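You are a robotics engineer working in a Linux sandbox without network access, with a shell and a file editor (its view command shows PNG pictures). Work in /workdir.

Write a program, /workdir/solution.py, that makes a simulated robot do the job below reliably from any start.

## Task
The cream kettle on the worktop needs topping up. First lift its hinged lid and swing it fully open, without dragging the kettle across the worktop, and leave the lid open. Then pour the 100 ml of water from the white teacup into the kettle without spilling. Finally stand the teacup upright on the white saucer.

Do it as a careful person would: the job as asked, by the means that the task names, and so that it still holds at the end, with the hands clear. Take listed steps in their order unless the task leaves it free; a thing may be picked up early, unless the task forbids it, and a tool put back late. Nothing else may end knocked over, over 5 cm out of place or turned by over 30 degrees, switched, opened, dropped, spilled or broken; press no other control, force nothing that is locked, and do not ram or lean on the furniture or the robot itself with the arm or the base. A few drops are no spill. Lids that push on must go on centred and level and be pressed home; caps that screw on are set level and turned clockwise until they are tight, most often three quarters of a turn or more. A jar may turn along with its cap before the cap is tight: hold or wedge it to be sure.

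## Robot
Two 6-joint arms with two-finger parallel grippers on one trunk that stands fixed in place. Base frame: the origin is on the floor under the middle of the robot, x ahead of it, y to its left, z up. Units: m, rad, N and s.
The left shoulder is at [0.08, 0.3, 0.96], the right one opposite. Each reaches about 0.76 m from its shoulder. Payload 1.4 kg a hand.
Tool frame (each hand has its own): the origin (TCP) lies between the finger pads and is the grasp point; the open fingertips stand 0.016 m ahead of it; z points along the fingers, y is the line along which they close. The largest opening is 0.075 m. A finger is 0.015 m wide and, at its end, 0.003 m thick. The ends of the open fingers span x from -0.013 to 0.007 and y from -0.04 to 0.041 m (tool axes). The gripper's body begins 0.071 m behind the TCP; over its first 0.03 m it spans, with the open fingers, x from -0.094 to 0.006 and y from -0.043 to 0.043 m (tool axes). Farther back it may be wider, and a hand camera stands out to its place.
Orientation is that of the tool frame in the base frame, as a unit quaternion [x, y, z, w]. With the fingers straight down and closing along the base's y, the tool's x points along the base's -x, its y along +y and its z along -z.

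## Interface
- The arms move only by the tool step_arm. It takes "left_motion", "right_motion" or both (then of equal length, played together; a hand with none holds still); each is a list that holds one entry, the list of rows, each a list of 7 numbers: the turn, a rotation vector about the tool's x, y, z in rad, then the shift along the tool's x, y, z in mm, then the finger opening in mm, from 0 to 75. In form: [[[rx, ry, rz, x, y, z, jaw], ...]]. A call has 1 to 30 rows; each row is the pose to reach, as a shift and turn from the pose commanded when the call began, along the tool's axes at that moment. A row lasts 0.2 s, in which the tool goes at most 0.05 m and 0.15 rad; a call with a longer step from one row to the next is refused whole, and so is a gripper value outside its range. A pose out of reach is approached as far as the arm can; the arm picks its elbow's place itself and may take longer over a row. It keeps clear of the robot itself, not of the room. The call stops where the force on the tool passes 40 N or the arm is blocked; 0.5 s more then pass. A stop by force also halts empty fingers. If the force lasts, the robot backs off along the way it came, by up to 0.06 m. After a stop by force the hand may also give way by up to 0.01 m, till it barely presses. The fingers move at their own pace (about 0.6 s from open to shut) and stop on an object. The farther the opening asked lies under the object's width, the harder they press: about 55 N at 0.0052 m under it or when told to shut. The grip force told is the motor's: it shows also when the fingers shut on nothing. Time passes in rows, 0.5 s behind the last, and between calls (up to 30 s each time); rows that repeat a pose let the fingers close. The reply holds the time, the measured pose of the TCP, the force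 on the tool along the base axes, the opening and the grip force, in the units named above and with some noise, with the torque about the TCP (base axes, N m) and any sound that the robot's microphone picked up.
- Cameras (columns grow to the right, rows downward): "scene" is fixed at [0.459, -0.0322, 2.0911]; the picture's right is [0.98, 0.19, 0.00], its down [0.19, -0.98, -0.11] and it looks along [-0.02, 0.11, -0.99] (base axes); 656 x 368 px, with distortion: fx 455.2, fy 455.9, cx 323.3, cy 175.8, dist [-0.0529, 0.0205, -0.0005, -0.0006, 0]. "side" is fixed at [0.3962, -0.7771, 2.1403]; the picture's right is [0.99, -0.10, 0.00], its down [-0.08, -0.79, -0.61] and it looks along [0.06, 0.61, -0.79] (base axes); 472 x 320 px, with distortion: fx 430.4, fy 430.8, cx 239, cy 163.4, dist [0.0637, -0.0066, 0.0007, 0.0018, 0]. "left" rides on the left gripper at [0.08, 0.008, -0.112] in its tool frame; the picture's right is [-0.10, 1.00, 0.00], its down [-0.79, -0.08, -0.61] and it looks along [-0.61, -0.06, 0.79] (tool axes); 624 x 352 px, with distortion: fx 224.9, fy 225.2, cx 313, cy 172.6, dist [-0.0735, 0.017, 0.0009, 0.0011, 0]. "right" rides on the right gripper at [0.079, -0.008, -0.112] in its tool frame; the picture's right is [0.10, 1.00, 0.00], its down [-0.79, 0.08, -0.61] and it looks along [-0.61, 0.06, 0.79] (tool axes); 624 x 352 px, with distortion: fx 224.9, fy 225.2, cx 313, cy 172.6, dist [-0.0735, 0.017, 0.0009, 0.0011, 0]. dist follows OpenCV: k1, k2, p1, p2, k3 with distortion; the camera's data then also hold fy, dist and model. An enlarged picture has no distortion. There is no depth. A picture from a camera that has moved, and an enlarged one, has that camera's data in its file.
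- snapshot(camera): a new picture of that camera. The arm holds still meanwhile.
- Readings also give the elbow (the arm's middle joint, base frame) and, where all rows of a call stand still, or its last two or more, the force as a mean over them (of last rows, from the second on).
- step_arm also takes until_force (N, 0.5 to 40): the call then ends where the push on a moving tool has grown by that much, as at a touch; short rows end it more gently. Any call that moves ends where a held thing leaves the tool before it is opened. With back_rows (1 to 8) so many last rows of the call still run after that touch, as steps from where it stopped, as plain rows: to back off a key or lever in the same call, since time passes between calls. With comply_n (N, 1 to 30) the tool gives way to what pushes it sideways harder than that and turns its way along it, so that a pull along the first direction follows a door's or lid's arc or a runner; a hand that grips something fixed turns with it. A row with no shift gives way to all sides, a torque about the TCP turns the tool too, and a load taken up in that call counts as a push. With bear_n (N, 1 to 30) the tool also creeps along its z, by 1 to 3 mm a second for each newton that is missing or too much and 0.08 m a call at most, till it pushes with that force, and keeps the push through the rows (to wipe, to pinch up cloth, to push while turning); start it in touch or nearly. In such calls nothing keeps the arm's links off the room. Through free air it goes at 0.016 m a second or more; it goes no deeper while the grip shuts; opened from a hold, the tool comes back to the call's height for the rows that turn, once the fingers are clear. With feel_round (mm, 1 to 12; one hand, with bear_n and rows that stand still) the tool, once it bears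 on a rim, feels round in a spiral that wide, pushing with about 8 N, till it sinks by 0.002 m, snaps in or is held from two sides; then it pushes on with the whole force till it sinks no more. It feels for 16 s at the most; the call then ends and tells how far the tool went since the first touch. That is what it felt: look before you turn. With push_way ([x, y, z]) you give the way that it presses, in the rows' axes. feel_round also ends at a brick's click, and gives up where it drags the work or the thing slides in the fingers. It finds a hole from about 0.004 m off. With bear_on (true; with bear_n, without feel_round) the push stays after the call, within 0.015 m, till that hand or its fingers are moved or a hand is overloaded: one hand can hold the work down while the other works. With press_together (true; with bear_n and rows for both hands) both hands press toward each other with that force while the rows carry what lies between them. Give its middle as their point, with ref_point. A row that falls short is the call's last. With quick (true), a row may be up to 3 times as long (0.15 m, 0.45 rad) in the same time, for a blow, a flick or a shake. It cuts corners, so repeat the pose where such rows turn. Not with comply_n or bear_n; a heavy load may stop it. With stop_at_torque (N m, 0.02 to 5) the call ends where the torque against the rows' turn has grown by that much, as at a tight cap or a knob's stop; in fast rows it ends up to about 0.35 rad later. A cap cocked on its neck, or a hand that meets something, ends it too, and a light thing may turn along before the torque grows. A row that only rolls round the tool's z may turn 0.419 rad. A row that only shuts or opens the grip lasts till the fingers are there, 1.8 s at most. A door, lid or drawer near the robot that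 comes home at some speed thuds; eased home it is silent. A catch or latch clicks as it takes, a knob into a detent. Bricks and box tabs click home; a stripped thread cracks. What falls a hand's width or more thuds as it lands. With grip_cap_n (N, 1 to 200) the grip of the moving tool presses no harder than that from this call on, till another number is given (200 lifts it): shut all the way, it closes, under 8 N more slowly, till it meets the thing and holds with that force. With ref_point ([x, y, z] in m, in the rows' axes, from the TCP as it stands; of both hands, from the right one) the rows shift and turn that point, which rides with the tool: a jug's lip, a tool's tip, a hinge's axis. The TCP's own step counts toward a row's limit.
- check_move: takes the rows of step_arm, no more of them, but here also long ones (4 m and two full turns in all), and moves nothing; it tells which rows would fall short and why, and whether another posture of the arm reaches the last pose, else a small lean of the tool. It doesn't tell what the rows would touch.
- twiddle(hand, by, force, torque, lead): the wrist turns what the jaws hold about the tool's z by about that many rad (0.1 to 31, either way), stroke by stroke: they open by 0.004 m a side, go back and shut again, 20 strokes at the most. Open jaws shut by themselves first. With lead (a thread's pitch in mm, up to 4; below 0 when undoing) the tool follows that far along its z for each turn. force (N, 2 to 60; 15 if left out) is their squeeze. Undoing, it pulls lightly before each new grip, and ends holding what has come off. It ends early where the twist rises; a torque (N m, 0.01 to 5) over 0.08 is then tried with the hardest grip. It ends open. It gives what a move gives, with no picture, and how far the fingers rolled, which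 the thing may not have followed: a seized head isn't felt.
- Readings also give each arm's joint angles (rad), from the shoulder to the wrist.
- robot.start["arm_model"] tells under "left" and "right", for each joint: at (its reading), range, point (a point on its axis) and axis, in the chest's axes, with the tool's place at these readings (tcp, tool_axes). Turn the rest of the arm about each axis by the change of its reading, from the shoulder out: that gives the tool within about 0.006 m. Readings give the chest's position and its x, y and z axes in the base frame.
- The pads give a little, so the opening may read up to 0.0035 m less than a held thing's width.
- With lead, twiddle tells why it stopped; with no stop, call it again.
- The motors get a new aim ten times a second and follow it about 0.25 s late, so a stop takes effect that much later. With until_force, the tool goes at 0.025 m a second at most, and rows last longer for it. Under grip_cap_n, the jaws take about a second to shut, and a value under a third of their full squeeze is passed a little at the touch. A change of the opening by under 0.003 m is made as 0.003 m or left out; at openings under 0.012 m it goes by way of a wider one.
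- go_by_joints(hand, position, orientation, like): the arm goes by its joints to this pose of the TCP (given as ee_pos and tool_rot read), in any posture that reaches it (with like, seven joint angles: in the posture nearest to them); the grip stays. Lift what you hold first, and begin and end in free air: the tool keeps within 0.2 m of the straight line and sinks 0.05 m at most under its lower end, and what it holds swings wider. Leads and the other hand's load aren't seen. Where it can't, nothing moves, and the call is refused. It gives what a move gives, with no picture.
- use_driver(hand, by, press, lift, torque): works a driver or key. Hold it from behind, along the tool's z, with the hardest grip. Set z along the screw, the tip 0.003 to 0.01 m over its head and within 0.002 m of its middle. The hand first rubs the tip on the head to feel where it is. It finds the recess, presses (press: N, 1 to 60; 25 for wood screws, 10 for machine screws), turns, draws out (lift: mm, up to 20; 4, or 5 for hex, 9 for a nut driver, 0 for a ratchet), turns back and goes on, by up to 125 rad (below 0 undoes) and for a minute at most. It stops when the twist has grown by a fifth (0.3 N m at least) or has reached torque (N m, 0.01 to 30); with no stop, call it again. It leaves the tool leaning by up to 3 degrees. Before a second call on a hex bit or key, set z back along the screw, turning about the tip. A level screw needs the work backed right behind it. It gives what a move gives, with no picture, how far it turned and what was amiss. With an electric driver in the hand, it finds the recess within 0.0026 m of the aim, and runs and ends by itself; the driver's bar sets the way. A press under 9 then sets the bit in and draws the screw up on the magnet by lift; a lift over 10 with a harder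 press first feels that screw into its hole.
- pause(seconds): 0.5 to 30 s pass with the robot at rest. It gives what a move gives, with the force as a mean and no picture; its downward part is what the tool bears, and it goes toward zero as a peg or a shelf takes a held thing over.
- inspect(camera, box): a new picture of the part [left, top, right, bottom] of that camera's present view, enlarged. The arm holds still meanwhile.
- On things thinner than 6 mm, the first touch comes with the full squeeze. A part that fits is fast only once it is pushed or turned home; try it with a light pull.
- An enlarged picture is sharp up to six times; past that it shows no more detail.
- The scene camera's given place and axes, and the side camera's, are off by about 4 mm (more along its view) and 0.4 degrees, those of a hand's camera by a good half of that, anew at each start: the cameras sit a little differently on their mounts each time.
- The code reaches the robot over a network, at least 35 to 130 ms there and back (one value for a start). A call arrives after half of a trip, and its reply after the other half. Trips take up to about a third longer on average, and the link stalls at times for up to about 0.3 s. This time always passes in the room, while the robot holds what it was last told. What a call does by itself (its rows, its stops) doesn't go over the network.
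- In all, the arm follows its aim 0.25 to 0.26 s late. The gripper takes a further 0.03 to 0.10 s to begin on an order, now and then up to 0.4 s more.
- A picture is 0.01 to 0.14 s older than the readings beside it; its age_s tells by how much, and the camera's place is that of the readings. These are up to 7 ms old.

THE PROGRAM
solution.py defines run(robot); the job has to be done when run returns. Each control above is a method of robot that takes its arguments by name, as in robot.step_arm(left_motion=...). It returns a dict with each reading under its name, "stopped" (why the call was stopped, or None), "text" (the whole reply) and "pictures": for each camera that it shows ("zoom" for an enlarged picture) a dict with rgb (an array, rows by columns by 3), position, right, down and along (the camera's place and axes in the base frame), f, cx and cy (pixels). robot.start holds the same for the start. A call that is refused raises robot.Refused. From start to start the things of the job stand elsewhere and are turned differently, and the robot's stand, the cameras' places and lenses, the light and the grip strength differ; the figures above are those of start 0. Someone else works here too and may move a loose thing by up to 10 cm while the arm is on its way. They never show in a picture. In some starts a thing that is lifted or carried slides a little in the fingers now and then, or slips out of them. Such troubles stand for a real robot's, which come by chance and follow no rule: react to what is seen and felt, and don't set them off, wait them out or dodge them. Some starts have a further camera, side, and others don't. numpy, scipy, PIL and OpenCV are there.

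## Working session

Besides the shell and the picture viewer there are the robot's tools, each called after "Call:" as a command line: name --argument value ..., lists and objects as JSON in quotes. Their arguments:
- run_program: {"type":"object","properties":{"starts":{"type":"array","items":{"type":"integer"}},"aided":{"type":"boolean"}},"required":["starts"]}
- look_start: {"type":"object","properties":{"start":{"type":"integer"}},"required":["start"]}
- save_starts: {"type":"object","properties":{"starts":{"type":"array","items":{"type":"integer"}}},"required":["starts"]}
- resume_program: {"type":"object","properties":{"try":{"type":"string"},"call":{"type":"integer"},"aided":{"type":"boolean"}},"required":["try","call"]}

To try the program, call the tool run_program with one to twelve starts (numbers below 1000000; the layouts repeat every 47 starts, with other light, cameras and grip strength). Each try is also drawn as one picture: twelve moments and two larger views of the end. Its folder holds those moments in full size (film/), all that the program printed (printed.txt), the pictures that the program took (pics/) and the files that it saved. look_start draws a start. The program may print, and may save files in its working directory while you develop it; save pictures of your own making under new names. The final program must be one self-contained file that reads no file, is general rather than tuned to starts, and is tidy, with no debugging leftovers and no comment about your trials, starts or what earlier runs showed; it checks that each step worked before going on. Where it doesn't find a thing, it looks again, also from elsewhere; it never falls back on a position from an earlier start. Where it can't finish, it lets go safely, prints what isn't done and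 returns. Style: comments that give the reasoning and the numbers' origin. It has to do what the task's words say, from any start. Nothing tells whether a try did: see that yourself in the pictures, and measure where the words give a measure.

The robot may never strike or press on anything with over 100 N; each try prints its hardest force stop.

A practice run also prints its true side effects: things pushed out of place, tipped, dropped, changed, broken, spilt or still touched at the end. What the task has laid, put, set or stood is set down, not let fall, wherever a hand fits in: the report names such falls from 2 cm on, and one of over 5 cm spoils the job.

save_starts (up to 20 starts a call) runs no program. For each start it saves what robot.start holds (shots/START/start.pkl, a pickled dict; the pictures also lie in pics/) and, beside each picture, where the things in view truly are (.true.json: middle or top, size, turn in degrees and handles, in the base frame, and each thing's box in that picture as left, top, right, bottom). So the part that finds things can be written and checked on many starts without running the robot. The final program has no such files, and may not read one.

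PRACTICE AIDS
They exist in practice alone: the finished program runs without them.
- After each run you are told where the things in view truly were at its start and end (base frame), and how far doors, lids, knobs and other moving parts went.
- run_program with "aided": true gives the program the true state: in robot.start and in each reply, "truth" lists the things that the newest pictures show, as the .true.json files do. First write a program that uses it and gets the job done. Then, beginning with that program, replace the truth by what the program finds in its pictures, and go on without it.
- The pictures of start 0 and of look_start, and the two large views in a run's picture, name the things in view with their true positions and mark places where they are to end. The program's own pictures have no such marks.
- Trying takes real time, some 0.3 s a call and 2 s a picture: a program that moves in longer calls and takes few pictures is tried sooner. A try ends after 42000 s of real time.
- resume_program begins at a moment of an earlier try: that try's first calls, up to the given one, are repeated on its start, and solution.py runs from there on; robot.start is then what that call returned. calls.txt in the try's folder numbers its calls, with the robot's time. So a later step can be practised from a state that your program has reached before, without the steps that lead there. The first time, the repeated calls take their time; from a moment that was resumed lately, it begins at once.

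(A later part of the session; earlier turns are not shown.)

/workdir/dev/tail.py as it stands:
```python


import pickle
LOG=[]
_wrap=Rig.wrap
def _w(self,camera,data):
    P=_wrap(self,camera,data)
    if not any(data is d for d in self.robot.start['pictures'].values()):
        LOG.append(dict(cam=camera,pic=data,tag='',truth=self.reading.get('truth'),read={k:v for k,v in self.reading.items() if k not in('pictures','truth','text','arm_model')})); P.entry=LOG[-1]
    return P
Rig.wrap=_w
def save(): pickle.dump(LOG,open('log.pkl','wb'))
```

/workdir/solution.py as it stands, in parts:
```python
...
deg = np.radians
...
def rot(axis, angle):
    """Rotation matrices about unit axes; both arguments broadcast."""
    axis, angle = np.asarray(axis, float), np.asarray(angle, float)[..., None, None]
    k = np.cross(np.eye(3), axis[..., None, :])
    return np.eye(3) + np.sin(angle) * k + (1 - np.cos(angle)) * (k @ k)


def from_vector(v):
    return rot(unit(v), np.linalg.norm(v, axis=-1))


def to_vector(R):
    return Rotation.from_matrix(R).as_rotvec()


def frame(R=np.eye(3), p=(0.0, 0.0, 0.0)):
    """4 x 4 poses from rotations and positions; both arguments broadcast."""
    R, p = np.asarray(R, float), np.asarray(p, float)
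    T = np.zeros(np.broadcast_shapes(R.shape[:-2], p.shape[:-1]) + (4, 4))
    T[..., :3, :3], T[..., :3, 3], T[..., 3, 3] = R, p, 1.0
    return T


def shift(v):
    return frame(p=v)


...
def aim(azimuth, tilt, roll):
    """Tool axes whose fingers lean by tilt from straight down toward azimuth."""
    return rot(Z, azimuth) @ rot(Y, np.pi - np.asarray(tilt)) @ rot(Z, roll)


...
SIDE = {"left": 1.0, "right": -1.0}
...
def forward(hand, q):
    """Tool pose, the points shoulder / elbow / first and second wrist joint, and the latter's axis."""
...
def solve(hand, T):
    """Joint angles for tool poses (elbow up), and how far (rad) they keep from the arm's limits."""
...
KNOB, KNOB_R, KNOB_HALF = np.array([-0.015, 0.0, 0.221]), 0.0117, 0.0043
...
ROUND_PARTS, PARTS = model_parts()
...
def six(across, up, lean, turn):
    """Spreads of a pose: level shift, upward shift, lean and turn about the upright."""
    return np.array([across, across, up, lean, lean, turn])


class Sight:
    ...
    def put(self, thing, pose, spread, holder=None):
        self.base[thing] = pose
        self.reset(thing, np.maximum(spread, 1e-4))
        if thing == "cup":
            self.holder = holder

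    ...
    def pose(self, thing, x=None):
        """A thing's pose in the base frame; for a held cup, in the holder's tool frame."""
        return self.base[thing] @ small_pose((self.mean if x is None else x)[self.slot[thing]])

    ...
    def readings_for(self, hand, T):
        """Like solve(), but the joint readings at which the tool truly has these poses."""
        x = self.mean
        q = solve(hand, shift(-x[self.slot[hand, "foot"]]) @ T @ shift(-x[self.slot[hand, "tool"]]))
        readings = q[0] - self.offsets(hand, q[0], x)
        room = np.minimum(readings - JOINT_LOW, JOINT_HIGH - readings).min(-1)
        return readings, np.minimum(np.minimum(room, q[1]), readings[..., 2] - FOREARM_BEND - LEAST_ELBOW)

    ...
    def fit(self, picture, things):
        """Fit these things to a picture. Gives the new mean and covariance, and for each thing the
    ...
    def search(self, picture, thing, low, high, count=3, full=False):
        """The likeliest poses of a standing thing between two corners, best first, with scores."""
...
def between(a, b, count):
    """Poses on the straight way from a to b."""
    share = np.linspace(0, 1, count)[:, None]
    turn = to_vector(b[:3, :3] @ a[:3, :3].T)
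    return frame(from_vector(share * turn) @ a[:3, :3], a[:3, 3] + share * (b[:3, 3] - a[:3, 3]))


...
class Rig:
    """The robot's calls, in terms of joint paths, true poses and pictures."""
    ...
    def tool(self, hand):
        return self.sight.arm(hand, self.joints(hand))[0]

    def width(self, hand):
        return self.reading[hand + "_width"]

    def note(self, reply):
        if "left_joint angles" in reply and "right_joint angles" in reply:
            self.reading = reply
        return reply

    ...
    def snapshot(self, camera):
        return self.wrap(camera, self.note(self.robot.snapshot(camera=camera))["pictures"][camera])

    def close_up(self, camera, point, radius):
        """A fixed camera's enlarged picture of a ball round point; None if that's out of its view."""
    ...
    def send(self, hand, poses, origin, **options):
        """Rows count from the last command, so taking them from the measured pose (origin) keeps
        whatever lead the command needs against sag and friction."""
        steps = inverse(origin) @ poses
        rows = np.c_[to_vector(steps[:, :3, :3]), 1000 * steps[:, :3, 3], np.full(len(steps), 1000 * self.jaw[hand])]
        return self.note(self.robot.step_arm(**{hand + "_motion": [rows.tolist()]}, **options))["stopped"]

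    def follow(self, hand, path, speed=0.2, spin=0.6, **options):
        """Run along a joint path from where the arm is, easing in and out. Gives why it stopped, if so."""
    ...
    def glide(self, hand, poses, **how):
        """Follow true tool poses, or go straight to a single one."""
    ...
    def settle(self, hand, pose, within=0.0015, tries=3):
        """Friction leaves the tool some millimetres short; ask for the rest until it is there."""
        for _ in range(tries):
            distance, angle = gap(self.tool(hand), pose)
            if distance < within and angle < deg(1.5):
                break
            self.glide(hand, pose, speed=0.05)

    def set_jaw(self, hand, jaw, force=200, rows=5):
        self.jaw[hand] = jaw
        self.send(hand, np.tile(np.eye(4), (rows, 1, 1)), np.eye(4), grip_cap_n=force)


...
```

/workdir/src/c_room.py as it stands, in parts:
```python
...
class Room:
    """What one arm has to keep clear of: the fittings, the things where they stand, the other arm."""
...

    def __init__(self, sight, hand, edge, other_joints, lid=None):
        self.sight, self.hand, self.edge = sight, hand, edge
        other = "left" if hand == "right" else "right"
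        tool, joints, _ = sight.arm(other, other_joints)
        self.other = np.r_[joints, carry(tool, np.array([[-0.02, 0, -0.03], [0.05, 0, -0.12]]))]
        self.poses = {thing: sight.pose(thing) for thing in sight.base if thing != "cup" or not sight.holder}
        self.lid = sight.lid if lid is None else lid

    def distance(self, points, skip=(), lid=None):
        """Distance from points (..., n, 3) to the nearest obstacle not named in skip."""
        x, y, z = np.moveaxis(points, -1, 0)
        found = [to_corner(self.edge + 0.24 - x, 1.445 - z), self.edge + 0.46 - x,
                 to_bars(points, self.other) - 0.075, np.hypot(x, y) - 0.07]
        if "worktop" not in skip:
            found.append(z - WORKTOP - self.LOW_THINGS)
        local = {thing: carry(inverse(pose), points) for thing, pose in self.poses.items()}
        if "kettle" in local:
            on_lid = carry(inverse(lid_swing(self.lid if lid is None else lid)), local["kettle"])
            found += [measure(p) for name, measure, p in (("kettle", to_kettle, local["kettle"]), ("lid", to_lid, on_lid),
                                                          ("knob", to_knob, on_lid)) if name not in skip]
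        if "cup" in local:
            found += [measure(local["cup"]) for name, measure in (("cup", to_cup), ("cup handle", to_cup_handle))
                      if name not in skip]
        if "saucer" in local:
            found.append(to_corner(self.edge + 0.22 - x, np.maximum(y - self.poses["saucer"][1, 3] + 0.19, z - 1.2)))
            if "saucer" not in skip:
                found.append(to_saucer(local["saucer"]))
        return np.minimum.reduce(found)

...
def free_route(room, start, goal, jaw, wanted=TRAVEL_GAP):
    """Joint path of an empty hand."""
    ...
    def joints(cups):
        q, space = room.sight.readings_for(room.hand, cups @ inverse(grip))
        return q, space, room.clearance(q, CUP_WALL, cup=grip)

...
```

```bash
cd /workdir && cat > dev/ex5.py <<'E'
def run(robot):
  try:
    np.set_printoptions(precision=3,suppress=True,linewidth=150)
    G=Rig(robot); S=G.sight
    park={h:solve(h,frame(aim(0.9*SIDE[h],0.8,0),[0.25,0.55*SIDE[h],1.12]))[0] for h in SIDE}
    for h in SIDE:
        G.glide(h,shift([-.02,0,.1])@G.tool(h)); G.follow(h,np.linspace(G.joints(h),park[h],20))
    P=G.snapshot('scene')
    for th in PARTS:
        S.put(th,S.search(P,th,(0.33,-0.58),(0.84,0.56),full=th=='cup')[0][1],six(.01,0,0,.1))
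    def look(P,things):
        m,c,sup=S.fit(P,things); S.mean,S.cov=m,c; print(P.camera,{k:(round(float(v[0]),2),int(v[1])) for k,v in sup.items()},'K',np.round(S.pose('kettle')[:3,3],4),'lid %.1f'%np.degrees(S.lid))
    look(G.close_up('scene',S.pose('kettle')[:3,3]+.1*Z,.16),['kettle'])
    def room(h): return Room(S,h,0.40,G.joints('left' if h=='right' else 'right'))
    def go(h,T):
        q,sp=S.readings_for(h,T); path=free_route(room(h),G.joints(h),q,G.jaw[h]); G.follow(h,path)
    h='left'
    for T in (frame(aim(-0.4,0.6,0),[.38,.25,1.1]),frame(aim(-0.5,0.8,-0.6),[.42,.12,1.18])):
        go(h,T); look(G.snapshot(h),['kettle','cup'])
    h='right'
    for T in (frame(aim(0.5,0.6,0),[.38,-.22,1.1]),frame(aim(0.5,0.8,0.6),[.42,-.15,1.18])):
        go(h,T); look(G.snapshot(h),['kettle','saucer'])
    go(h,frame(aim(0.5,0.6,0),[.38,-.28,1.1]))
    def take(h,g,jaw,force):
        G.set_jaw(h,jaw)
        go(h,S.pose('kettle')@g@shift([0,0,-.06])); look(G.snapshot(h),['kettle'])
        G.glide(h,S.pose('kettle')@g@shift([0,0,-.025]),speed=.06); look(G.snapshot(h),['kettle'])
        G.glide(h,S.pose('kettle')@g,speed=.04); G.settle(h,S.pose('kettle')@g); look(G.snapshot(h),['kettle'])
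        G.set_jaw(h,0.0,force,8); print(h,G.width(h))
    g=frame(aim(deg(180),deg(65),0),[0.112,0,0.172]); print(S.readings_for('left',S.pose('kettle')@g)[1])
    take('left',g,0.05,200)
    take('right',frame(aim(deg(255),deg(80),0),KNOB)@shift([0.001,0,-0.005]),0.05,200)
    G.snapshot('scene'); pickle.dump(S,open('sight.pkl','wb')) if 0 else None
  finally: save()
E
sed -i 's/def __init__(self, sight, hand, edge, other_joints, lid=None):/def __init__(self, sight, hand, edge, other_joints, lid=None):/' src/c_room.py
cat src/[a-y]_*.py dev/tail.py dev/ex5.py | sed 's/to_bars(points, self.other) - 0.075/to_bars(points, self.other) - 0.03/' > solution.py
```

```text
(no output)
```

Call:
run_program --starts '[10]' --aided true

```text
start 10: the program ran to its end; ended at 55 s after 32 calls; force stops 0; side effects: kettle lid is still touched; kettle is still touched; picture: runs/013_start10/film.png
truly, at the start (base frame, m): kettle lid middle [0.563, -0.075, 1.109], turned to -0.0 degrees (shut 0.0, open 82.0); teacup middle [0.646, 0.229, 0.941], turned -58.0 degrees; kettle middle [0.54, -0.059, 1.008], turned 147.0 degrees; saucer middle [0.515, -0.33, 0.92], turned -154.0 degrees; dishwasher power button middle [0.4, 0.22, 0.771], slid to -0.0 (shut 0.0, open 0.002); dishwasher program dial middle [0.391, 0.16, 0.777], turned to 0.0 degrees (shut 0.0, open 240.0); dishwasher start button middle [0.4, -0.12, 0.771], slid to -0.0 (shut 0.0, open 0.002); top right waiters' station drawer middle [0.626, -0.422, 0.788], slid to 0.0 (shut 0.0, open 0.475); kettle switch middle [0.572, 0.035, 0.932], turned to -0.0 degrees (shut 0.0, open 14.0); second right waiters' station drawer middle [0.626, -0.422, 0.642], slid to 0.0 (shut 0.0, open 0.475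)
truly, at the end (base frame, m): kettle lid middle [0.563, -0.075, 1.109], turned to 0.0 degrees (shut 0.0, open 82.0); teacup middle [0.646, 0.229, 0.941], turned -58.0 degrees; kettle middle [0.54, -0.059, 1.008], turned 147.0 degrees; saucer middle [0.515, -0.33, 0.92], turned -154.0 degrees; kettle switch middle [0.572, 0.035, 0.932], turned to 0.0 degrees (shut 0.0, open 14.0); kettle base middle [0.765, -0.302, 0.921], turned -90.0 degrees; ramekin middle [0.908, 0.05, 0.933], turned 180.0 degrees; dishwasher tablet middle [0.908, 0.064, 0.925], turned 180.0 degrees; lid middle [0.898, 0.2, 1.12], turned -90.0 degrees
truly, parts that move: kettle lid turns from 0 (shut) to 82 (open) degrees: -0 at the start, -0 to -0 on the way, 0 at the end; dishwasher power button slides from 0 (shut) to 2 (open) mm: -0 at the start, -0 to -0 on the way, -0 at the end; dishwasher program dial turns from 0 (shut) to 240 (open) degrees: 0 at the start, 0 to 0 on the way, 0 at the end; dishwasher start button slides from 0 (shut) to 2 (open) mm: -0 at the start, -0 to -0 on the way, -0 at the end; top right waiters' station drawer slides from 0 (shut) to 475 (open) mm: 0 at the start, 0 to 0 on the way, 0 at the end; kettle switch turns from 0 (shut) to 14 (open) degrees: -0 at the start, -0 to -0 on the way, 0 at the end; second right waiters' station drawer slides from 0 (shut) to 475 (open) mm: 0 at the start, 0 to 0 on the way, 0 at the end
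scene {'kettle': (0.78, 1160)} K [ 0.562 -0.074  0.91 ] lid 0.0
left {'kettle': (0.96, 332), 'cup': (0.5, 128)} K [ 0.564 -0.073  0.91 ] lid 0.0
left {'kettle': (0.88, 684), 'cup': (0.65, 228)} K [ 0.564 -0.074  0.91 ] lid -0.0
right {'kettle': (0.85, 516), 'saucer': (0.99, 296)} K [ 0.564 -0.074  0.91 ] lid -0.0
right {'kettle': (0.85, 676), 'saucer': (1.0, 224)} K [ 0.563 -0.074  0.91 ] lid -0.0
1.0783762036335223
left {'kettle': (0.9, 704)} K [ 0.563 -0.074  0.91 ] lid -0.0
left {'kettle': (0.89, 660)} K [ 0.564 -0.074  0.91 ] lid -0.0
left {'kettle': (0.87, 672)} K [ 0.564 -0.074  0.91 ] lid -0.0
left 0.0239
right {'kettle': (0.86, 404)} K [ 0.563 -0.074  0.91 ] lid -0.0
right {'kettle': (0.55, 520)} K [ 0.563 -0.074  0.91 ] lid -0.0
right {'kettle': (0.47, 556)} K [ 0.563 -0.074  0.91 ] lid -0.0
right 0.0226
```

```bash
cd /workdir && cat > dev/ex4.py <<'E'
def run(robot):
  try:
    np.set_printoptions(precision=3,suppress=True,linewidth=150)
    G=Rig(robot); S=G.sight; G.jaw={'left':0.0,'right':0.0}
    def tr(tag,h):
        r=G.reading; G.note(robot.snapshot(camera='scene')); T={t['name']:t for t in G.reading['truth']}; print(tag,'lid',T['kettle lid']['now'],T['kettle lid']['pivot'],T['kettle']['tilt'],'w',G.width(h),r.get('left_mean force'),r.get('right_mean force'),r[h+'_ee_pos'],G.joints(h),r['stopped'],[l for l in r['text'].split('\n') if not l.startswith(('left','right','chest','stop'))])
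        return T['kettle lid']['now']
    def bear(h,way,F,n=15): G.send(h,np.array([np.eye(4)]*n),np.eye(4),bear_n=F,push_way=(G.tool(h)[:3,:3].T@way).tolist(),bear_on=True)
    bear('left',-Z,12,20); tr('L','left')
    for F in (6,8,10,12,14,16,18,20):
        bear('right',Z,F,12)
        if tr(F,'right')>3: break
    G.note(robot.pause(seconds=2)); tr('p','right')
  finally: save()
E
cat src/[a-y]_*.py dev/tail.py dev/ex4.py > solution.py
```

```text
(no output)
```

Call:
resume_program --try "runs/013_start10" --call 32 --aided true

```text
start 10: the program ran to its end; ended at 77 s after 20 calls; force stops 0; side effects: kettle is still touched; picture: runs/014_start10/film.png
truly, at the start (base frame, m): kettle lid middle [0.563, -0.075, 1.109], turned to -0.0 degrees (shut 0.0, open 82.0); teacup middle [0.646, 0.229, 0.941], turned -58.0 degrees; kettle middle [0.54, -0.059, 1.008], turned 147.0 degrees; saucer middle [0.515, -0.33, 0.92], turned -154.0 degrees; dishwasher power button middle [0.4, 0.22, 0.771], slid to -0.0 (shut 0.0, open 0.002); dishwasher program dial middle [0.391, 0.16, 0.777], turned to 0.0 degrees (shut 0.0, open 240.0); dishwasher start button middle [0.4, -0.12, 0.771], slid to -0.0 (shut 0.0, open 0.002); top right waiters' station drawer middle [0.626, -0.422, 0.788], slid to 0.0 (shut 0.0, open 0.475); kettle switch middle [0.572, 0.035, 0.932], turned to -0.0 degrees (shut 0.0, open 14.0); second right waiters' station drawer middle [0.626, -0.422, 0.642], slid to 0.0 (shut 0.0, open 0.475)
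truly, at the end (base frame, m): kettle lid middle [0.573, -0.089, 1.109], turned to -0.0 degrees (shut 0.0, open 82.0); teacup middle [0.646, 0.229, 0.941], turned -58.0 degrees; kettle middle [0.551, -0.073, 1.008], turned 144.0 degrees; saucer middle [0.515, -0.33, 0.92], turned -154.0 degrees; kettle switch middle [0.588, 0.02, 0.932], turned to 0.0 degrees (shut 0.0, open 14.0); dishwasher start button middle [0.4, -0.12, 0.771], slid to -0.0 (shut 0.0, open 0.002); dishwasher program dial middle [0.391, 0.16, 0.777], turned to 0.0 degrees (shut 0.0, open 240.0); dishwasher power button middle [0.4, 0.22, 0.771], slid to -0.0 (shut 0.0, open 0.002); kettle base middle [0.765, -0.302, 0.921], turned -90.0 degrees; lid middle [0.898, 0.2, 1.12], turned -90.0 degrees
truly, parts that move: kettle lid turns from 0 (shut) to 82 (open) degrees: -0 at the start, -0 to 0.1 on the way, -0 at the end; dishwasher power button slides from 0 (shut) to 2 (open) mm: -0 at the start, -0 to -0 on the way, -0 at the end; dishwasher program dial turns from 0 (shut) to 240 (open) degrees: 0 at the start, 0 to 0 on the way, 0 at the end; dishwasher start button slides from 0 (shut) to 2 (open) mm: -0 at the start, -0 to -0 on the way, -0 at the end; top right waiters' station drawer slides from 0 (shut) to 475 (open) mm: 0 at the start, 0 to 0 on the way, 0 at the end; kettle switch turns from 0 (shut) to 14 (open) degrees: -0 at the start, -0 to -0 on the way, 0 at the end; second right waiters' station drawer slides from 0 (shut) to 475 (open) mm: 0 at the start, 0 to 0 on the way, 0 at the end
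L lid 0.0 [0.523, -0.05, 1.109] 0 w 0.0239 [-1.8, 1.4, 8.38] [-0.79, -1.97, 0.17] [0.4872, -0.0157, 1.0695] [ 0.67   0.185  1.745 -0.026  1.688  0.03 ] None ['time: 59.3']
6 lid 0.1 [0.526, -0.053, 1.109] 0 w 0.0224 [-4.51, 3.19, 10.03] [-5.19, -2.92, -6.68] [0.57, -0.096, 1.1682] [ 0.258  0.223  1.468  0.04   1.134 -0.08 ] None ['time: 62.3']
8 lid 0.1 [0.525, -0.054, 1.109] 0 w 0.0213 [-4.73, 3.84, 9.43] [-5.74, -2.57, -11.6] [0.5723, -0.0972, 1.171] [ 0.257  0.269  1.335  0.202  1.141 -0.073] None ['time: 65.4']
10 lid -0.0 [0.526, -0.055, 1.109] 0 w 0.0 [-4.1, 3.33, 9.55] [-5.32, -1.33, -12.61] [0.5713, -0.095, 1.1972] [ 0.257  0.271  1.265  0.223  1.126 -0.07 ] stopped in row 4 (right hand): the held thing left the tool; the commanded pose is now the measured one ['time: 66.7']
12 lid -0.0 [0.526, -0.055, 1.109] 0 w 0.0 [-4.0, 2.93, 8.84] [-8.74, -2.09, -6.99] [0.5717, -0.0948, 1.2555] [ 0.257  0.4    0.833  0.527  1.126 -0.07 ] None ['time: 69.8']
14 lid -0.0 [0.526, -0.055, 1.109] 0 w 0.0 [-3.68, 2.92, 8.78] [-7.52, -1.98, -6.14] [0.5726, -0.0944, 1.2809] [ 0.257  0.623  0.312  0.833  1.124 -0.07 ] None ['time: 71.4']
16 lid -0.0 [0.526, -0.055, 1.109] 0 w 0.0 None None [0.5744, -0.0941, 1.2747] [ 0.255  0.66   0.255  0.873  1.124 -0.07 ] None ['time: 72.2']
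18 lid -0.0 [0.526, -0.055, 1.109] 0 w 0.0 None None [0.5747, -0.0942, 1.2727] [ 0.255  0.658  0.262  0.874  1.124 -0.07 ] None ['time: 73.1']
20 lid -0.0 [0.526, -0.055, 1.109] 0 w 0.0 None None [0.5769, -0.0932, 1.2639] [ 0.257  0.684  0.232  0.901  1.124 -0.07 ] None ['time: 73.9']
p lid -0.0 [0.526, -0.055, 1.109] 0 w 0.0 [-4.06, 3.0, 8.77] [1.91, 0.54, -1.38] [0.5758, -0.0939, 1.2696] [ 0.255  0.67   0.244  0.887  1.124 -0.07 ] None ['time: 76.5']
```

```bash
cd /workdir && ls runs/014_start10/film runs/014_start10/pics | head -40; cat runs/014_start10/calls.txt | tail -22
```

```text
runs/014_start10/film:
00_0s.png
01_10s.png
02_25s.png
03_37s.png
04_49s.png
05_55s.png
06_59s.png
07_65s.png
08_70s.png
09_72s.png
10_74s.png
11_77s.png

runs/014_start10/pics:
042_scene.json
042_scene.png
044_scene.json
044_scene.png
046_scene.json
046_scene.png
048_scene.json
048_scene.png
050_scene.json
050_scene.png
052_scene.json
052_scene.png
054_scene.json
054_scene.png
056_scene.json
056_scene.png
058_scene.json
058_scene.png
060_scene.json
060_scene.png
062_scene.json
062_scene.png
31 54.6 s step_arm
32 54.7 s snapshot
33 59.3 s step_arm
34 59.4 s snapshot
35 62.3 s step_arm
36 62.4 s snapshot
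37 65.4 s step_arm
38 65.4 s snapshot
39 66.7 s step_arm
40 66.8 s snapshot
41 69.8 s step_arm
42 69.8 s snapshot
43 71.4 s step_arm
44 71.5 s snapshot
45 72.2 s step_arm
46 72.3 s snapshot
47 73.1 s step_arm
48 73.1 s snapshot
49 73.9 s step_arm
50 74.0 s snapshot
51 76.5 s pause
52 76.6 s snapshot
```

View /workdir/runs/014_start10/film.png

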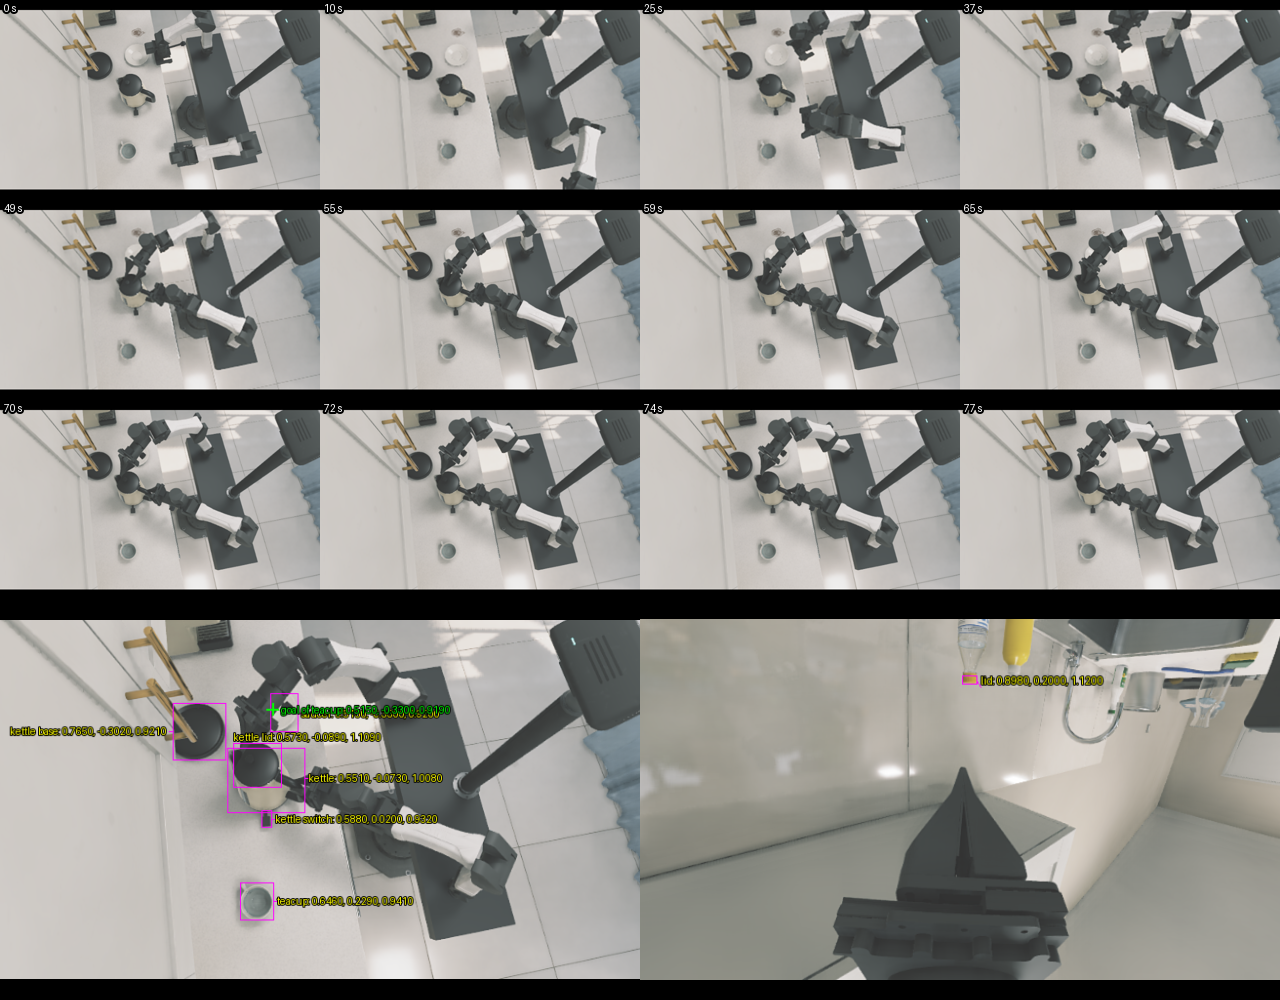

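```bash
cd /workdir && cat > dev/ex4.py <<'E'
def jac(h,q):
    T0=forward(h,q)[0]; T1=forward(h,q+1e-6*np.eye(6))[0]
    return np.c_[T1[:,:3,3]-T0[:3,3],to_vector(T1[:,:3,:3]@T0[:3,:3].T)].T/1e-6
def run(robot):
  try:
    np.set_printoptions(precision=3,suppress=True,linewidth=150)
    G=Rig(robot); G.jaw={'left':0.0,'right':0.0}; h='left'
    G.set_jaw('right',0.05)
    q0=G.joints(h); J=jac(h,q0); cmd=forward(h,q0)[0]; qc=q0
    KQ=np.array([80,80,80,10,10,10.])
    def show(tag):
        r=G.reading; w=np.r_[r.get(h+'_mean force') or r[h+'_contact_force'],r[h+'_ft_torque']]; q=G.joints(h)
        print(tag,'dq',qc-q,'tau',-jac(h,q).T@w,'F',w[:3],'d',1000*(forward(h,q)[0][:3,3]-forward(h,q0)[0][:3,3]),(r['stopped'] or '')[:18],r['time'])
    G.note(robot.pause(seconds=1)); show(0)
    for F in (2,4,6,8,10,12,14,16):
        qc=q0+J.T@np.r_[-F*Z,0,0,0]/KQ; new=forward(h,qc)[0]
        st=G.send(h,between(cmd,new,3)[1:],cmd); cmd=new
        if st: qc=G.joints(h); cmd=forward(h,qc)[0]
        show(F)
        if F in(6,12): G.note(robot.pause(seconds=3)); show('p')
  finally: save()
E
cat src/[a-y]_*.py dev/tail.py dev/ex4.py > solution.py
```

```text
(no output)
```

Call:
resume_program --try "runs/013_start10" --call 32 --aided true

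```text
start 10: the program crashed; ended at 72 s after 11 calls; force stops 0; side effects: kettle is still touched; picture: runs/015_start10/film.png
truly, at the start (base frame, m): kettle lid middle [0.563, -0.075, 1.109], turned to -0.0 degrees (shut 0.0, open 82.0); teacup middle [0.646, 0.229, 0.941], turned -58.0 degrees; kettle middle [0.54, -0.059, 1.008], turned 147.0 degrees; saucer middle [0.515, -0.33, 0.92], turned -154.0 degrees; dishwasher power button middle [0.4, 0.22, 0.771], slid to -0.0 (shut 0.0, open 0.002); dishwasher program dial middle [0.391, 0.16, 0.777], turned to 0.0 degrees (shut 0.0, open 240.0); dishwasher start button middle [0.4, -0.12, 0.771], slid to -0.0 (shut 0.0, open 0.002); top right waiters' station drawer middle [0.626, -0.422, 0.788], slid to 0.0 (shut 0.0, open 0.475); kettle switch middle [0.572, 0.035, 0.932], turned to -0.0 degrees (shut 0.0, open 14.0); second right waiters' station drawer middle [0.626, -0.422, 0.642], slid to 0.0 (shut 0.0, open 0.475)
truly, at the end (base frame, m): kettle lid middle [0.563, -0.075, 1.109], turned to -0.0 degrees (shut 0.0, open 82.0); teacup middle [0.646, 0.229, 0.941], turned -58.0 degrees; kettle middle [0.54, -0.059, 1.008], turned 147.0 degrees; saucer middle [0.515, -0.33, 0.92], turned -154.0 degrees; kettle switch middle [0.573, 0.035, 0.932], turned to 0.0 degrees (shut 0.0, open 14.0); dishwasher program dial middle [0.391, 0.16, 0.777], turned to 0.0 degrees (shut 0.0, open 240.0); kettle base middle [0.765, -0.302, 0.921], turned -90.0 degrees; ramekin middle [0.908, 0.05, 0.933], turned 180.0 degrees; dishwasher tablet middle [0.908, 0.064, 0.925], turned 180.0 degrees; lid middle [0.898, 0.2, 1.12], turned -90.0 degrees
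truly, parts that move: kettle lid turns from 0 (shut) to 82 (open) degrees: -0 at the start, -0 to -0 on the way, -0 at the end; dishwasher power button slides from 0 (shut) to 2 (open) mm: -0 at the start, -0 to -0 on the way, -0 at the end; dishwasher program dial turns from 0 (shut) to 240 (open) degrees: 0 at the start, 0 to 0 on the way, 0 at the end; dishwasher start button slides from 0 (shut) to 2 (open) mm: -0 at the start, -0 to -0 on the way, -0 at the end; top right waiters' station drawer slides from 0 (shut) to 475 (open) mm: 0 at the start, 0 to 0 on the way, 0 at the end; kettle switch turns from 0 (shut) to 14 (open) degrees: -0 at the start, -0 to -0 on the way, 0 at the end; second right waiters' station drawer slides from 0 (shut) to 475 (open) mm: 0 at the start, 0 to 0 on the way, 0 at the end
0 dq [0. 0. 0. 0. 0. 0.] tau [-0.009  0.408 -0.342 -0.368  0.005 -0.07 ] F [-2.35  1.7   0.03] d [0. 0. 0.]  58.0
2 dq [ 0.     0.011  0.011  0.035 -0.002  0.   ] tau [-0.082  1.439  1.034  0.297  0.001 -0.05 ] F [-0.9  0.4  2.9] d [-0.265  0.211 -1.072]  59.0
4 dq [ 0.002  0.022  0.026  0.07  -0.003  0.   ] tau [ 0.419  2.382  2.379  1.1   -0.197  0.002] F [ 1.3 -0.1  5.1] d [ 0.51   0.918 -1.059]  60.0
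6 dq [ 0.     0.034  0.037  0.106 -0.006  0.   ] tau [-0.124  3.489  3.109  1.319  0.002 -0.024] F [-0.1 -0.2  7.1] d [-0.254  0.413 -1.432]  60.9
p dq [ 0.     0.032  0.037  0.106 -0.006  0.   ] tau [ 0.038  3.178  2.334  0.826 -0.08  -0.034] F [-1.59  1.2   5.93] d [-0.078  0.274 -2.427]  64.5
8 dq [ 0.002  0.045  0.049  0.141 -0.006  0.002] tau [ 0.207  4.278  3.576  1.452 -0.217  0.002] F [-0.6  0.7  8.4] d [ 0.249  1.236 -2.562]  65.5
10 dq [ 0.002  0.055  0.06   0.177 -0.008  0.002] tau [-0.29   5.339  4.586  1.885 -0.023 -0.082] F [-0.9 -0.2 10.7] d [ 0.063  1.384 -4.125]  66.4
12 dq [0. 0. 0. 0. 0. 0.] tau [ 0.29  -0.29  -0.256 -0.18  -0.07   0.003] F [ 0.4  0.4 -0.3] d [ 0.15  -0.175 -1.109] stopped in row 2 ( 67.9
p dq [0. 0. 0. 0. 0. 0.] tau [-0.026  0.245 -0.035 -0.055 -0.02  -0.041] F [-0.94  0.54  0.05] d [ 0.15  -0.175 -1.109]  71.5
Traceback (most recent call last):
  File "solution.py", line 945, in run
    st=G.send(h,between(cmd,new,3)[1:],cmd); cmd=new
  File "solution.py", line 875, in send
    return self.note(self.robot.step_arm(**{hand + "_motion": [rows.tolist()]}, **options))["stopped"]
                     ~~~~~~~~~~~~~~~~~~~^^^^^^^^^^^^^^^^^^^^^^^^^^^^^^^^^^^^^^^^^^^^^^^^^^
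Refused: row 1 steps farther than a row can; nothing moved
```

```bash
cd /workdir && cat > dev/ex4.py <<'E'
def jac(h,q):
    T0=forward(h,q)[0]; T1=forward(h,q+1e-6*np.eye(6))[0]
    return np.c_[T1[:,:3,3]-T0[:3,3],to_vector(T1[:,:3,:3]@T0[:3,:3].T)].T/1e-6
def run(robot):
  try:
    np.set_printoptions(precision=3,suppress=True,linewidth=150)
    G=Rig(robot); G.jaw={'left':0.0,'right':0.0}
    KQ=np.array([80,80,80,10,10,10.])
    def tr(tag,h):
        r=G.reading; G.note(robot.snapshot(camera='scene')); T={t['name']:t for t in G.reading['truth']}; print(tag,'lid',T['kettle lid']['now'],T['kettle lid']['pivot'],T['kettle']['tilt'],'w',G.width(h),r[h+'_contact_force'],r[h+'_ft_torque'],r[h+'_ee_pos'],G.joints(h),(r['stopped'] or '')[:60],[l for l in r['text'].split('\n') if not l.startswith(('left','right','chest','stop','time'))])
        return T['kettle lid']['now']
    h='right'; G.set_jaw(h,0.035); T=shift([0,0,-.004])@G.tool(h)@shift([0,0,.008]); G.glide(h,T,speed=.03); G.settle(h,T); G.set_jaw(h,0,200,6); tr('regrip',h)
    h='left'; q0=G.joints(h); cmd=forward(h,q0)[0]; new=forward(h,q0+jac(h,q0).T@np.r_[-9*Z,0,0,0]/KQ)[0]
    G.send(h,between(cmd,new,8)[1:],cmd); tr('L',h)
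    h='right'; q0=G.joints(h); J=jac(h,q0); cmd=forward(h,q0)[0]; axis=np.array([-0.54,-0.84,0])
    for F,M in ((4,0),(7,0),(9,0),(11,0),(13,0),(15,0),(17,0),(19,0),(21,0),(24,0)):
        new=forward(h,q0+J.T@np.r_[F*Z,M*axis]/KQ)[0]
        o=dict(bear_n=F,push_way=(cmd[:3,:3].T@Z).tolist(),bear_on=True) if F>7 else {}
        st=G.send(h,between(cmd,new,4)[1:],cmd,**o); cmd=new
        if tr((F,M),h)>3 or st: break
    G.note(robot.pause(seconds=2)); tr('p','right')
  finally: save()
E
cat src/[a-y]_*.py dev/tail.py dev/ex4.py > solution.py
```

```text
(no output)
```

Call:
resume_program --try "runs/013_start10" --call 32 --aided true

```text
start 10: the program ran to its end; ended at 71 s after 13 calls; force stops 0; side effects: kettle lid is still touched; kettle is still touched; picture: runs/016_start10/film.png
truly, at the start (base frame, m): kettle lid middle [0.563, -0.075, 1.109], turned to -0.0 degrees (shut 0.0, open 82.0); teacup middle [0.646, 0.229, 0.941], turned -58.0 degrees; kettle middle [0.54, -0.059, 1.008], turned 147.0 degrees; saucer middle [0.515, -0.33, 0.92], turned -154.0 degrees; dishwasher power button middle [0.4, 0.22, 0.771], slid to -0.0 (shut 0.0, open 0.002); dishwasher program dial middle [0.391, 0.16, 0.777], turned to 0.0 degrees (shut 0.0, open 240.0); dishwasher start button middle [0.4, -0.12, 0.771], slid to -0.0 (shut 0.0, open 0.002); top right waiters' station drawer middle [0.626, -0.422, 0.788], slid to 0.0 (shut 0.0, open 0.475); kettle switch middle [0.572, 0.035, 0.932], turned to -0.0 degrees (shut 0.0, open 14.0); second right waiters' station drawer middle [0.626, -0.422, 0.642], slid to 0.0 (shut 0.0, open 0.475)
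truly, at the end (base frame, m): kettle lid middle [0.563, -0.074, 1.109], turned to -0.0 degrees (shut 0.0, open 82.0); teacup middle [0.646, 0.229, 0.941], turned -58.0 degrees; kettle middle [0.54, -0.059, 1.008], turned 147.0 degrees; saucer middle [0.515, -0.33, 0.92], turned -154.0 degrees; kettle switch middle [0.573, 0.035, 0.932], turned to 0.0 degrees (shut 0.0, open 14.0); dishwasher program dial middle [0.391, 0.16, 0.777], turned to 0.0 degrees (shut 0.0, open 240.0); kettle base middle [0.765, -0.302, 0.921], turned -90.0 degrees; ramekin middle [0.908, 0.05, 0.933], turned 180.0 degrees; dishwasher tablet middle [0.908, 0.064, 0.925], turned 180.0 degrees; lid middle [0.898, 0.2, 1.12], turned -90.0 degrees; water bottle middle [0.898, 0.2, 1.016], turned -90.0 degrees
truly, parts that move: kettle lid turns from 0 (shut) to 82 (open) degrees: -0 at the start, -0 to -0 on the way, -0 at the end; dishwasher power button slides from 0 (shut) to 2 (open) mm: -0 at the start, -0 to -0 on the way, -0 at the end; dishwasher program dial turns from 0 (shut) to 240 (open) degrees: 0 at the start, 0 to 0 on the way, 0 at the end; dishwasher start button slides from 0 (shut) to 2 (open) mm: -0 at the start, -0 to -0 on the way, -0 at the end; top right waiters' station drawer slides from 0 (shut) to 475 (open) mm: 0 at the start, 0 to 0 on the way, 0 at the end; kettle switch turns from 0 (shut) to 14 (open) degrees: -0 at the start, -0 to -0 on the way, 0 at the end; second right waiters' station drawer slides from 0 (shut) to 475 (open) mm: 0 at the start, 0 to 0 on the way, 0 at the end
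regrip lid -0.0 [0.515, -0.042, 1.109] 0 w 0.0216 [-0.5, -0.7, 0.8] [-0.01, 0.07, 0.0] [0.5658, -0.0782, 1.1646] [ 0.279  0.215  1.573 -0.143  1.096 -0.047]  []
L lid 0.0 [0.515, -0.042, 1.109] 0 w 0.0239 [-1.4, 1.0, 10.5] [-0.05, 0.17, -0.09] [0.4755, -0.0088, 1.0712] [0.674 0.213 1.574 0.279 1.689 0.049]  []
(4, 0) lid -0.0 [0.515, -0.042, 1.109] 0 w 0.0216 [-1.5, -0.5, -1.0] [-0.05, 0.03, -0.12] [0.5665, -0.0791, 1.1648] [ 0.276  0.213  1.574 -0.15   1.096 -0.044] stopped in row 3 (right hand): the arm was blocked; the comm []
p lid -0.0 [0.515, -0.042, 1.109] 0 w 0.0216 [-0.3, -0.9, 0.2] [-0.02, -0.07, -0.08] [0.5665, -0.0791, 1.1649] [ 0.276  0.213  1.574 -0.15   1.096 -0.044]  []
```

```bash
cd /workdir && python - <<'E'
s=open('dev/ex4.py').read()
a=s.index("    for F,M in ((4,0)"); b=s.index("    G.note(robot.pause(seconds=2))")
s=s[:a]+"""    F0=0; R0=cmd[:3,:3]
    for F in (4,7,9,11,13,15,17,19,21,24):
        turn=(J@(J.T@np.r_[(F-F0)*Z,0,0,0]/KQ))[3:]; F0=F
        new=frame(from_vector(turn)@cmd[:3,:3],cmd[:3,3])
        st=G.send(h,between(cmd,new,13)[1:],cmd,bear_n=F,push_way=(cmd[:3,:3].T@Z).tolist(),bear_on=True); cmd=new
        if tr(F,h)>3 or st: break
"""+s[b:]
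open('dev/ex4.py','w').write(s)
E
cat src/[a-y]_*.py dev/tail.py dev/ex4.py > solution.py
```

```text
(no output)
```

Call:
resume_program --try "runs/013_start10" --call 32 --aided true

```text
start 10: the program ran to its end; ended at 75 s after 15 calls; force stops 0; side effects: kettle lid is still touched; kettle is still touched; picture: runs/017_start10/film.png
truly, at the start (base frame, m): kettle lid middle [0.563, -0.075, 1.109], turned to -0.0 degrees (shut 0.0, open 82.0); teacup middle [0.646, 0.229, 0.941], turned -58.0 degrees; kettle middle [0.54, -0.059, 1.008], turned 147.0 degrees; saucer middle [0.515, -0.33, 0.92], turned -154.0 degrees; dishwasher power button middle [0.4, 0.22, 0.771], slid to -0.0 (shut 0.0, open 0.002); dishwasher program dial middle [0.391, 0.16, 0.777], turned to 0.0 degrees (shut 0.0, open 240.0); dishwasher start button middle [0.4, -0.12, 0.771], slid to -0.0 (shut 0.0, open 0.002); top right waiters' station drawer middle [0.626, -0.422, 0.788], slid to 0.0 (shut 0.0, open 0.475); kettle switch middle [0.572, 0.035, 0.932], turned to -0.0 degrees (shut 0.0, open 14.0); second right waiters' station drawer middle [0.626, -0.422, 0.642], slid to 0.0 (shut 0.0, open 0.475)
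truly, at the end (base frame, m): kettle lid middle [0.563, -0.075, 1.109], turned to -0.0 degrees (shut 0.0, open 82.0); teacup middle [0.646, 0.229, 0.941], turned -58.0 degrees; kettle middle [0.54, -0.059, 1.008], turned 147.0 degrees; saucer middle [0.515, -0.33, 0.92], turned -154.0 degrees; kettle switch middle [0.573, 0.035, 0.932], turned to 0.0 degrees (shut 0.0, open 14.0); dishwasher program dial middle [0.391, 0.16, 0.777], turned to 0.0 degrees (shut 0.0, open 240.0); kettle base middle [0.765, -0.302, 0.921], turned -90.0 degrees; ramekin middle [0.908, 0.05, 0.933], turned 180.0 degrees; dishwasher tablet middle [0.908, 0.064, 0.925], turned 180.0 degrees; lid middle [0.898, 0.2, 1.12], turned -90.0 degrees; water bottle middle [0.898, 0.2, 1.016], turned -90.0 degrees
truly, parts that move: kettle lid turns from 0 (shut) to 82 (open) degrees: -0 at the start, -0 to -0 on the way, -0 at the end; dishwasher power button slides from 0 (shut) to 2 (open) mm: -0 at the start, -0 to -0 on the way, -0 at the end; dishwasher program dial turns from 0 (shut) to 240 (open) degrees: 0 at the start, 0 to 0 on the way, 0 at the end; dishwasher start button slides from 0 (shut) to 2 (open) mm: -0 at the start, -0 to -0 on the way, -0 at the end; top right waiters' station drawer slides from 0 (shut) to 475 (open) mm: 0 at the start, 0 to 0 on the way, 0 at the end; kettle switch turns from 0 (shut) to 14 (open) degrees: -0 at the start, -0 to -0 on the way, 0 at the end; second right waiters' station drawer slides from 0 (shut) to 475 (open) mm: 0 at the start, 0 to 0 on the way, 0 at the end
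regrip lid 0.0 [0.515, -0.042, 1.109] 0 w 0.0218 [-2.1, -1.6, -0.1] [0.06, -0.08, 0.06] [0.5654, -0.0788, 1.1618] [ 0.278  0.215  1.573 -0.134  1.094 -0.049]  []
L lid 0.0 [0.515, -0.042, 1.109] 0 w 0.0239 [-2.7, 1.8, 8.4] [-0.2, -0.18, 0.04] [0.4759, -0.0082, 1.0714] [0.672 0.216 1.567 0.29  1.689 0.049]  []
4 lid 0.0 [0.515, -0.042, 1.109] 0 w 0.0218 [2.0, 0.3, 0.2] [0.06, 0.08, 0.13] [0.5652, -0.079, 1.164] [ 0.276  0.208  1.593 -0.173  1.094 -0.042]  []
7 lid -0.0 [0.515, -0.042, 1.109] 0 w 0.0218 [-2.7, 0.0, -0.6] [-0.01, -0.08, -0.1] [0.5655, -0.0801, 1.162] [ 0.274  0.208  1.595 -0.168  1.093 -0.042] stopped in row 12 (right hand): the arm was blocked; the com []
p lid -0.0 [0.515, -0.042, 1.109] 0 w 0.0218 [-1.3, -0.5, -0.8] [0.06, -0.1, -0.03] [0.5655, -0.0801, 1.162] [ 0.274  0.208  1.595 -0.168  1.093 -0.042]  []
```

```bash
cd /workdir && python - <<'E'
s=open('dev/ex4.py').read()
a=s.index("    F0=0; R0"); b=s.index("    G.note(robot.pause(seconds=2))")
s=s[:a]+"""    for F in (10,12,14,16,18,20,24,28):
        st=G.send(h,np.array([np.eye(4)]*12),np.eye(4),bear_n=F,push_way=(G.tool(h)[:3,:3].T@Z).tolist(),bear_on=True)
        if tr(F,h)>3 or 'left the' in (st or ''): break
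"""+s[b:]
s=s.replace("T=shift([0,0,-.004])@G.tool(h)@shift([0,0,.008])","T=shift([0,0,-.006])@G.tool(h)@frame(rot(Y,-0.15),[0,0,.004])")
open('dev/ex4.py','w').write(s)
E
cat src/[a-y]_*.py dev/tail.py dev/ex4.py > solution.py
```

```text
(no output)
```

Call:
resume_program --try "runs/013_start10" --call 32 --aided true

```text
start 10: the program ran to its end; ended at 88 s after 27 calls; force stops 0; side effects: kettle lid is still touched; kettle is still touched; picture: runs/018_start10/film.png
truly, at the start (base frame, m): kettle lid middle [0.563, -0.075, 1.109], turned to -0.0 degrees (shut 0.0, open 82.0); teacup middle [0.646, 0.229, 0.941], turned -58.0 degrees; kettle middle [0.54, -0.059, 1.008], turned 147.0 degrees; saucer middle [0.515, -0.33, 0.92], turned -154.0 degrees; dishwasher power button middle [0.4, 0.22, 0.771], slid to -0.0 (shut 0.0, open 0.002); dishwasher program dial middle [0.391, 0.16, 0.777], turned to 0.0 degrees (shut 0.0, open 240.0); dishwasher start button middle [0.4, -0.12, 0.771], slid to -0.0 (shut 0.0, open 0.002); top right waiters' station drawer middle [0.626, -0.422, 0.788], slid to 0.0 (shut 0.0, open 0.475); kettle switch middle [0.572, 0.035, 0.932], turned to -0.0 degrees (shut 0.0, open 14.0); second right waiters' station drawer middle [0.626, -0.422, 0.642], slid to 0.0 (shut 0.0, open 0.475)
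truly, at the end (base frame, m): kettle lid middle [0.55, -0.098, 1.116], turned to 0.0 degrees (shut 0.0, open 82.0); teacup middle [0.646, 0.229, 0.941], turned -58.0 degrees; kettle middle [0.523, -0.092, 1.015], turned 143.0 degrees; saucer middle [0.515, -0.33, 0.92], turned -154.0 degrees; kettle switch middle [0.557, -0.009, 0.928], turned to -0.0 degrees (shut 0.0, open 14.0); kettle base middle [0.765, -0.302, 0.921], turned -90.0 degrees; dishwasher program dial middle [0.391, 0.16, 0.777], turned to 0.0 degrees (shut 0.0, open 240.0); ramekin middle [0.908, 0.05, 0.933], turned 180.0 degrees; dishwasher tablet middle [0.908, 0.064, 0.925], turned 180.0 degrees; lid middle [0.898, 0.2, 1.12], turned -90.0 degrees
truly, parts that move: kettle lid turns from 0 (shut) to 82 (open) degrees: -0 at the start, -0 to 0.1 on the way, 0 at the end; dishwasher power button slides from 0 (shut) to 2 (open) mm: -0 at the start, -0 to -0 on the way, -0 at the end; dishwasher program dial turns from 0 (shut) to 240 (open) degrees: 0 at the start, 0 to 0 on the way, 0 at the end; dishwasher start button slides from 0 (shut) to 2 (open) mm: -0 at the start, -0 to -0 on the way, -0 at the end; top right waiters' station drawer slides from 0 (shut) to 475 (open) mm: 0 at the start, 0 to 0 on the way, 0 at the end; kettle switch turns from 0 (shut) to 14 (open) degrees: -0 at the start, -0 to -0 on the way, -0 at the end; second right waiters' station drawer slides from 0 (shut) to 475 (open) mm: 0 at the start, 0 to 0 on the way, 0 at the end
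regrip lid -0.0 [0.515, -0.042, 1.109] 0 w 0.0216 [-0.7, 0.7, 0.6] [-0.02, 0.06, -0.01] [0.5627, -0.0815, 1.1583] [ 0.264  0.188  1.765 -0.468  1.079  0.028]  []
L lid 0.0 [0.515, -0.042, 1.109] 0 w 0.0239 [-4.9, 4.1, 5.8] [-0.12, -0.28, 0.07] [0.4757, -0.0087, 1.0714] [0.672 0.216 1.567 0.29  1.689 0.049]  []
10 lid 0.0 [0.514, -0.043, 1.109] 0 w 0.0216 [-5.8, 0.1, -8.5] [-0.12, -0.35, 0.02] [0.5653, -0.083, 1.1597] [ 0.264  0.202  1.635 -0.23   1.086  0.007]  []
12 lid 0.0 [0.514, -0.045, 1.109] 0 w 0.0216 [-2.2, 0.4, -2.5] [-0.01, 0.01, 0.25] [0.5659, -0.0848, 1.1573] [ 0.264  0.229  1.515 -0.023  1.1    0.005] stopped in row 12 (right hand): the arm was blocked; the com []
14 lid 0.0 [0.512, -0.047, 1.109] 0 w 0.0216 [-5.3, 0.4, -10.2] [0.1, -0.42, -0.04] [0.5675, -0.0876, 1.1581] [ 0.264  0.316  1.26   0.314  1.112 -0.009]  []
16 lid 0.1 [0.51, -0.052, 1.111] 3 w 0.0213 [-7.0, -0.2, -19.0] [0.39, -1.05, -0.09] [0.5688, -0.0908, 1.1632] [ 0.264  0.398  1.047  0.543  1.131 -0.019]  []
18 lid 0.1 [0.51, -0.059, 1.126] 5 w 0.0211 [-13.5, -2.4, -28.3] [0.3, -1.38, -0.32] [0.5697, -0.0958, 1.1845] [ 0.262  0.508  0.738  0.787  1.159 -0.021]  []
20 lid 0.1 [0.504, -0.063, 1.115] 7 w 0.0211 [-7.2, -2.3, -9.5] [0.51, -0.62, -0.09] [0.5693, -0.0996, 1.1932] [ 0.258  0.646  0.421  1.004  1.173 -0.03 ] stopped in row 5 (right hand): the arm was blocked; the comm []
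24 lid -0.0 [0.504, -0.063, 1.115] 7 w 0.0211 [-9.3, -2.9, -10.6] [0.29, -0.32, -0.2] [0.5748, -0.0983, 1.1722] [ 0.257  0.728  0.328  1.072  1.169 -0.021]  []
28 lid 0.1 [0.504, -0.063, 1.115] 7 w 0.0211 [7.0, 2.2, -7.6] [0.49, -0.48, -0.18] [0.5758, -0.0976, 1.1414] [ 0.258  0.805  0.262  1.154  1.169 -0.023]  []
p lid 0.0 [0.504, -0.063, 1.115] 7 w 0.0211 [3.4, 1.8, -4.6] [0.38, -0.37, -0.12] [0.5731, -0.0983, 1.1708] [ 0.258  0.763  0.255  1.121  1.169 -0.026]  []
```

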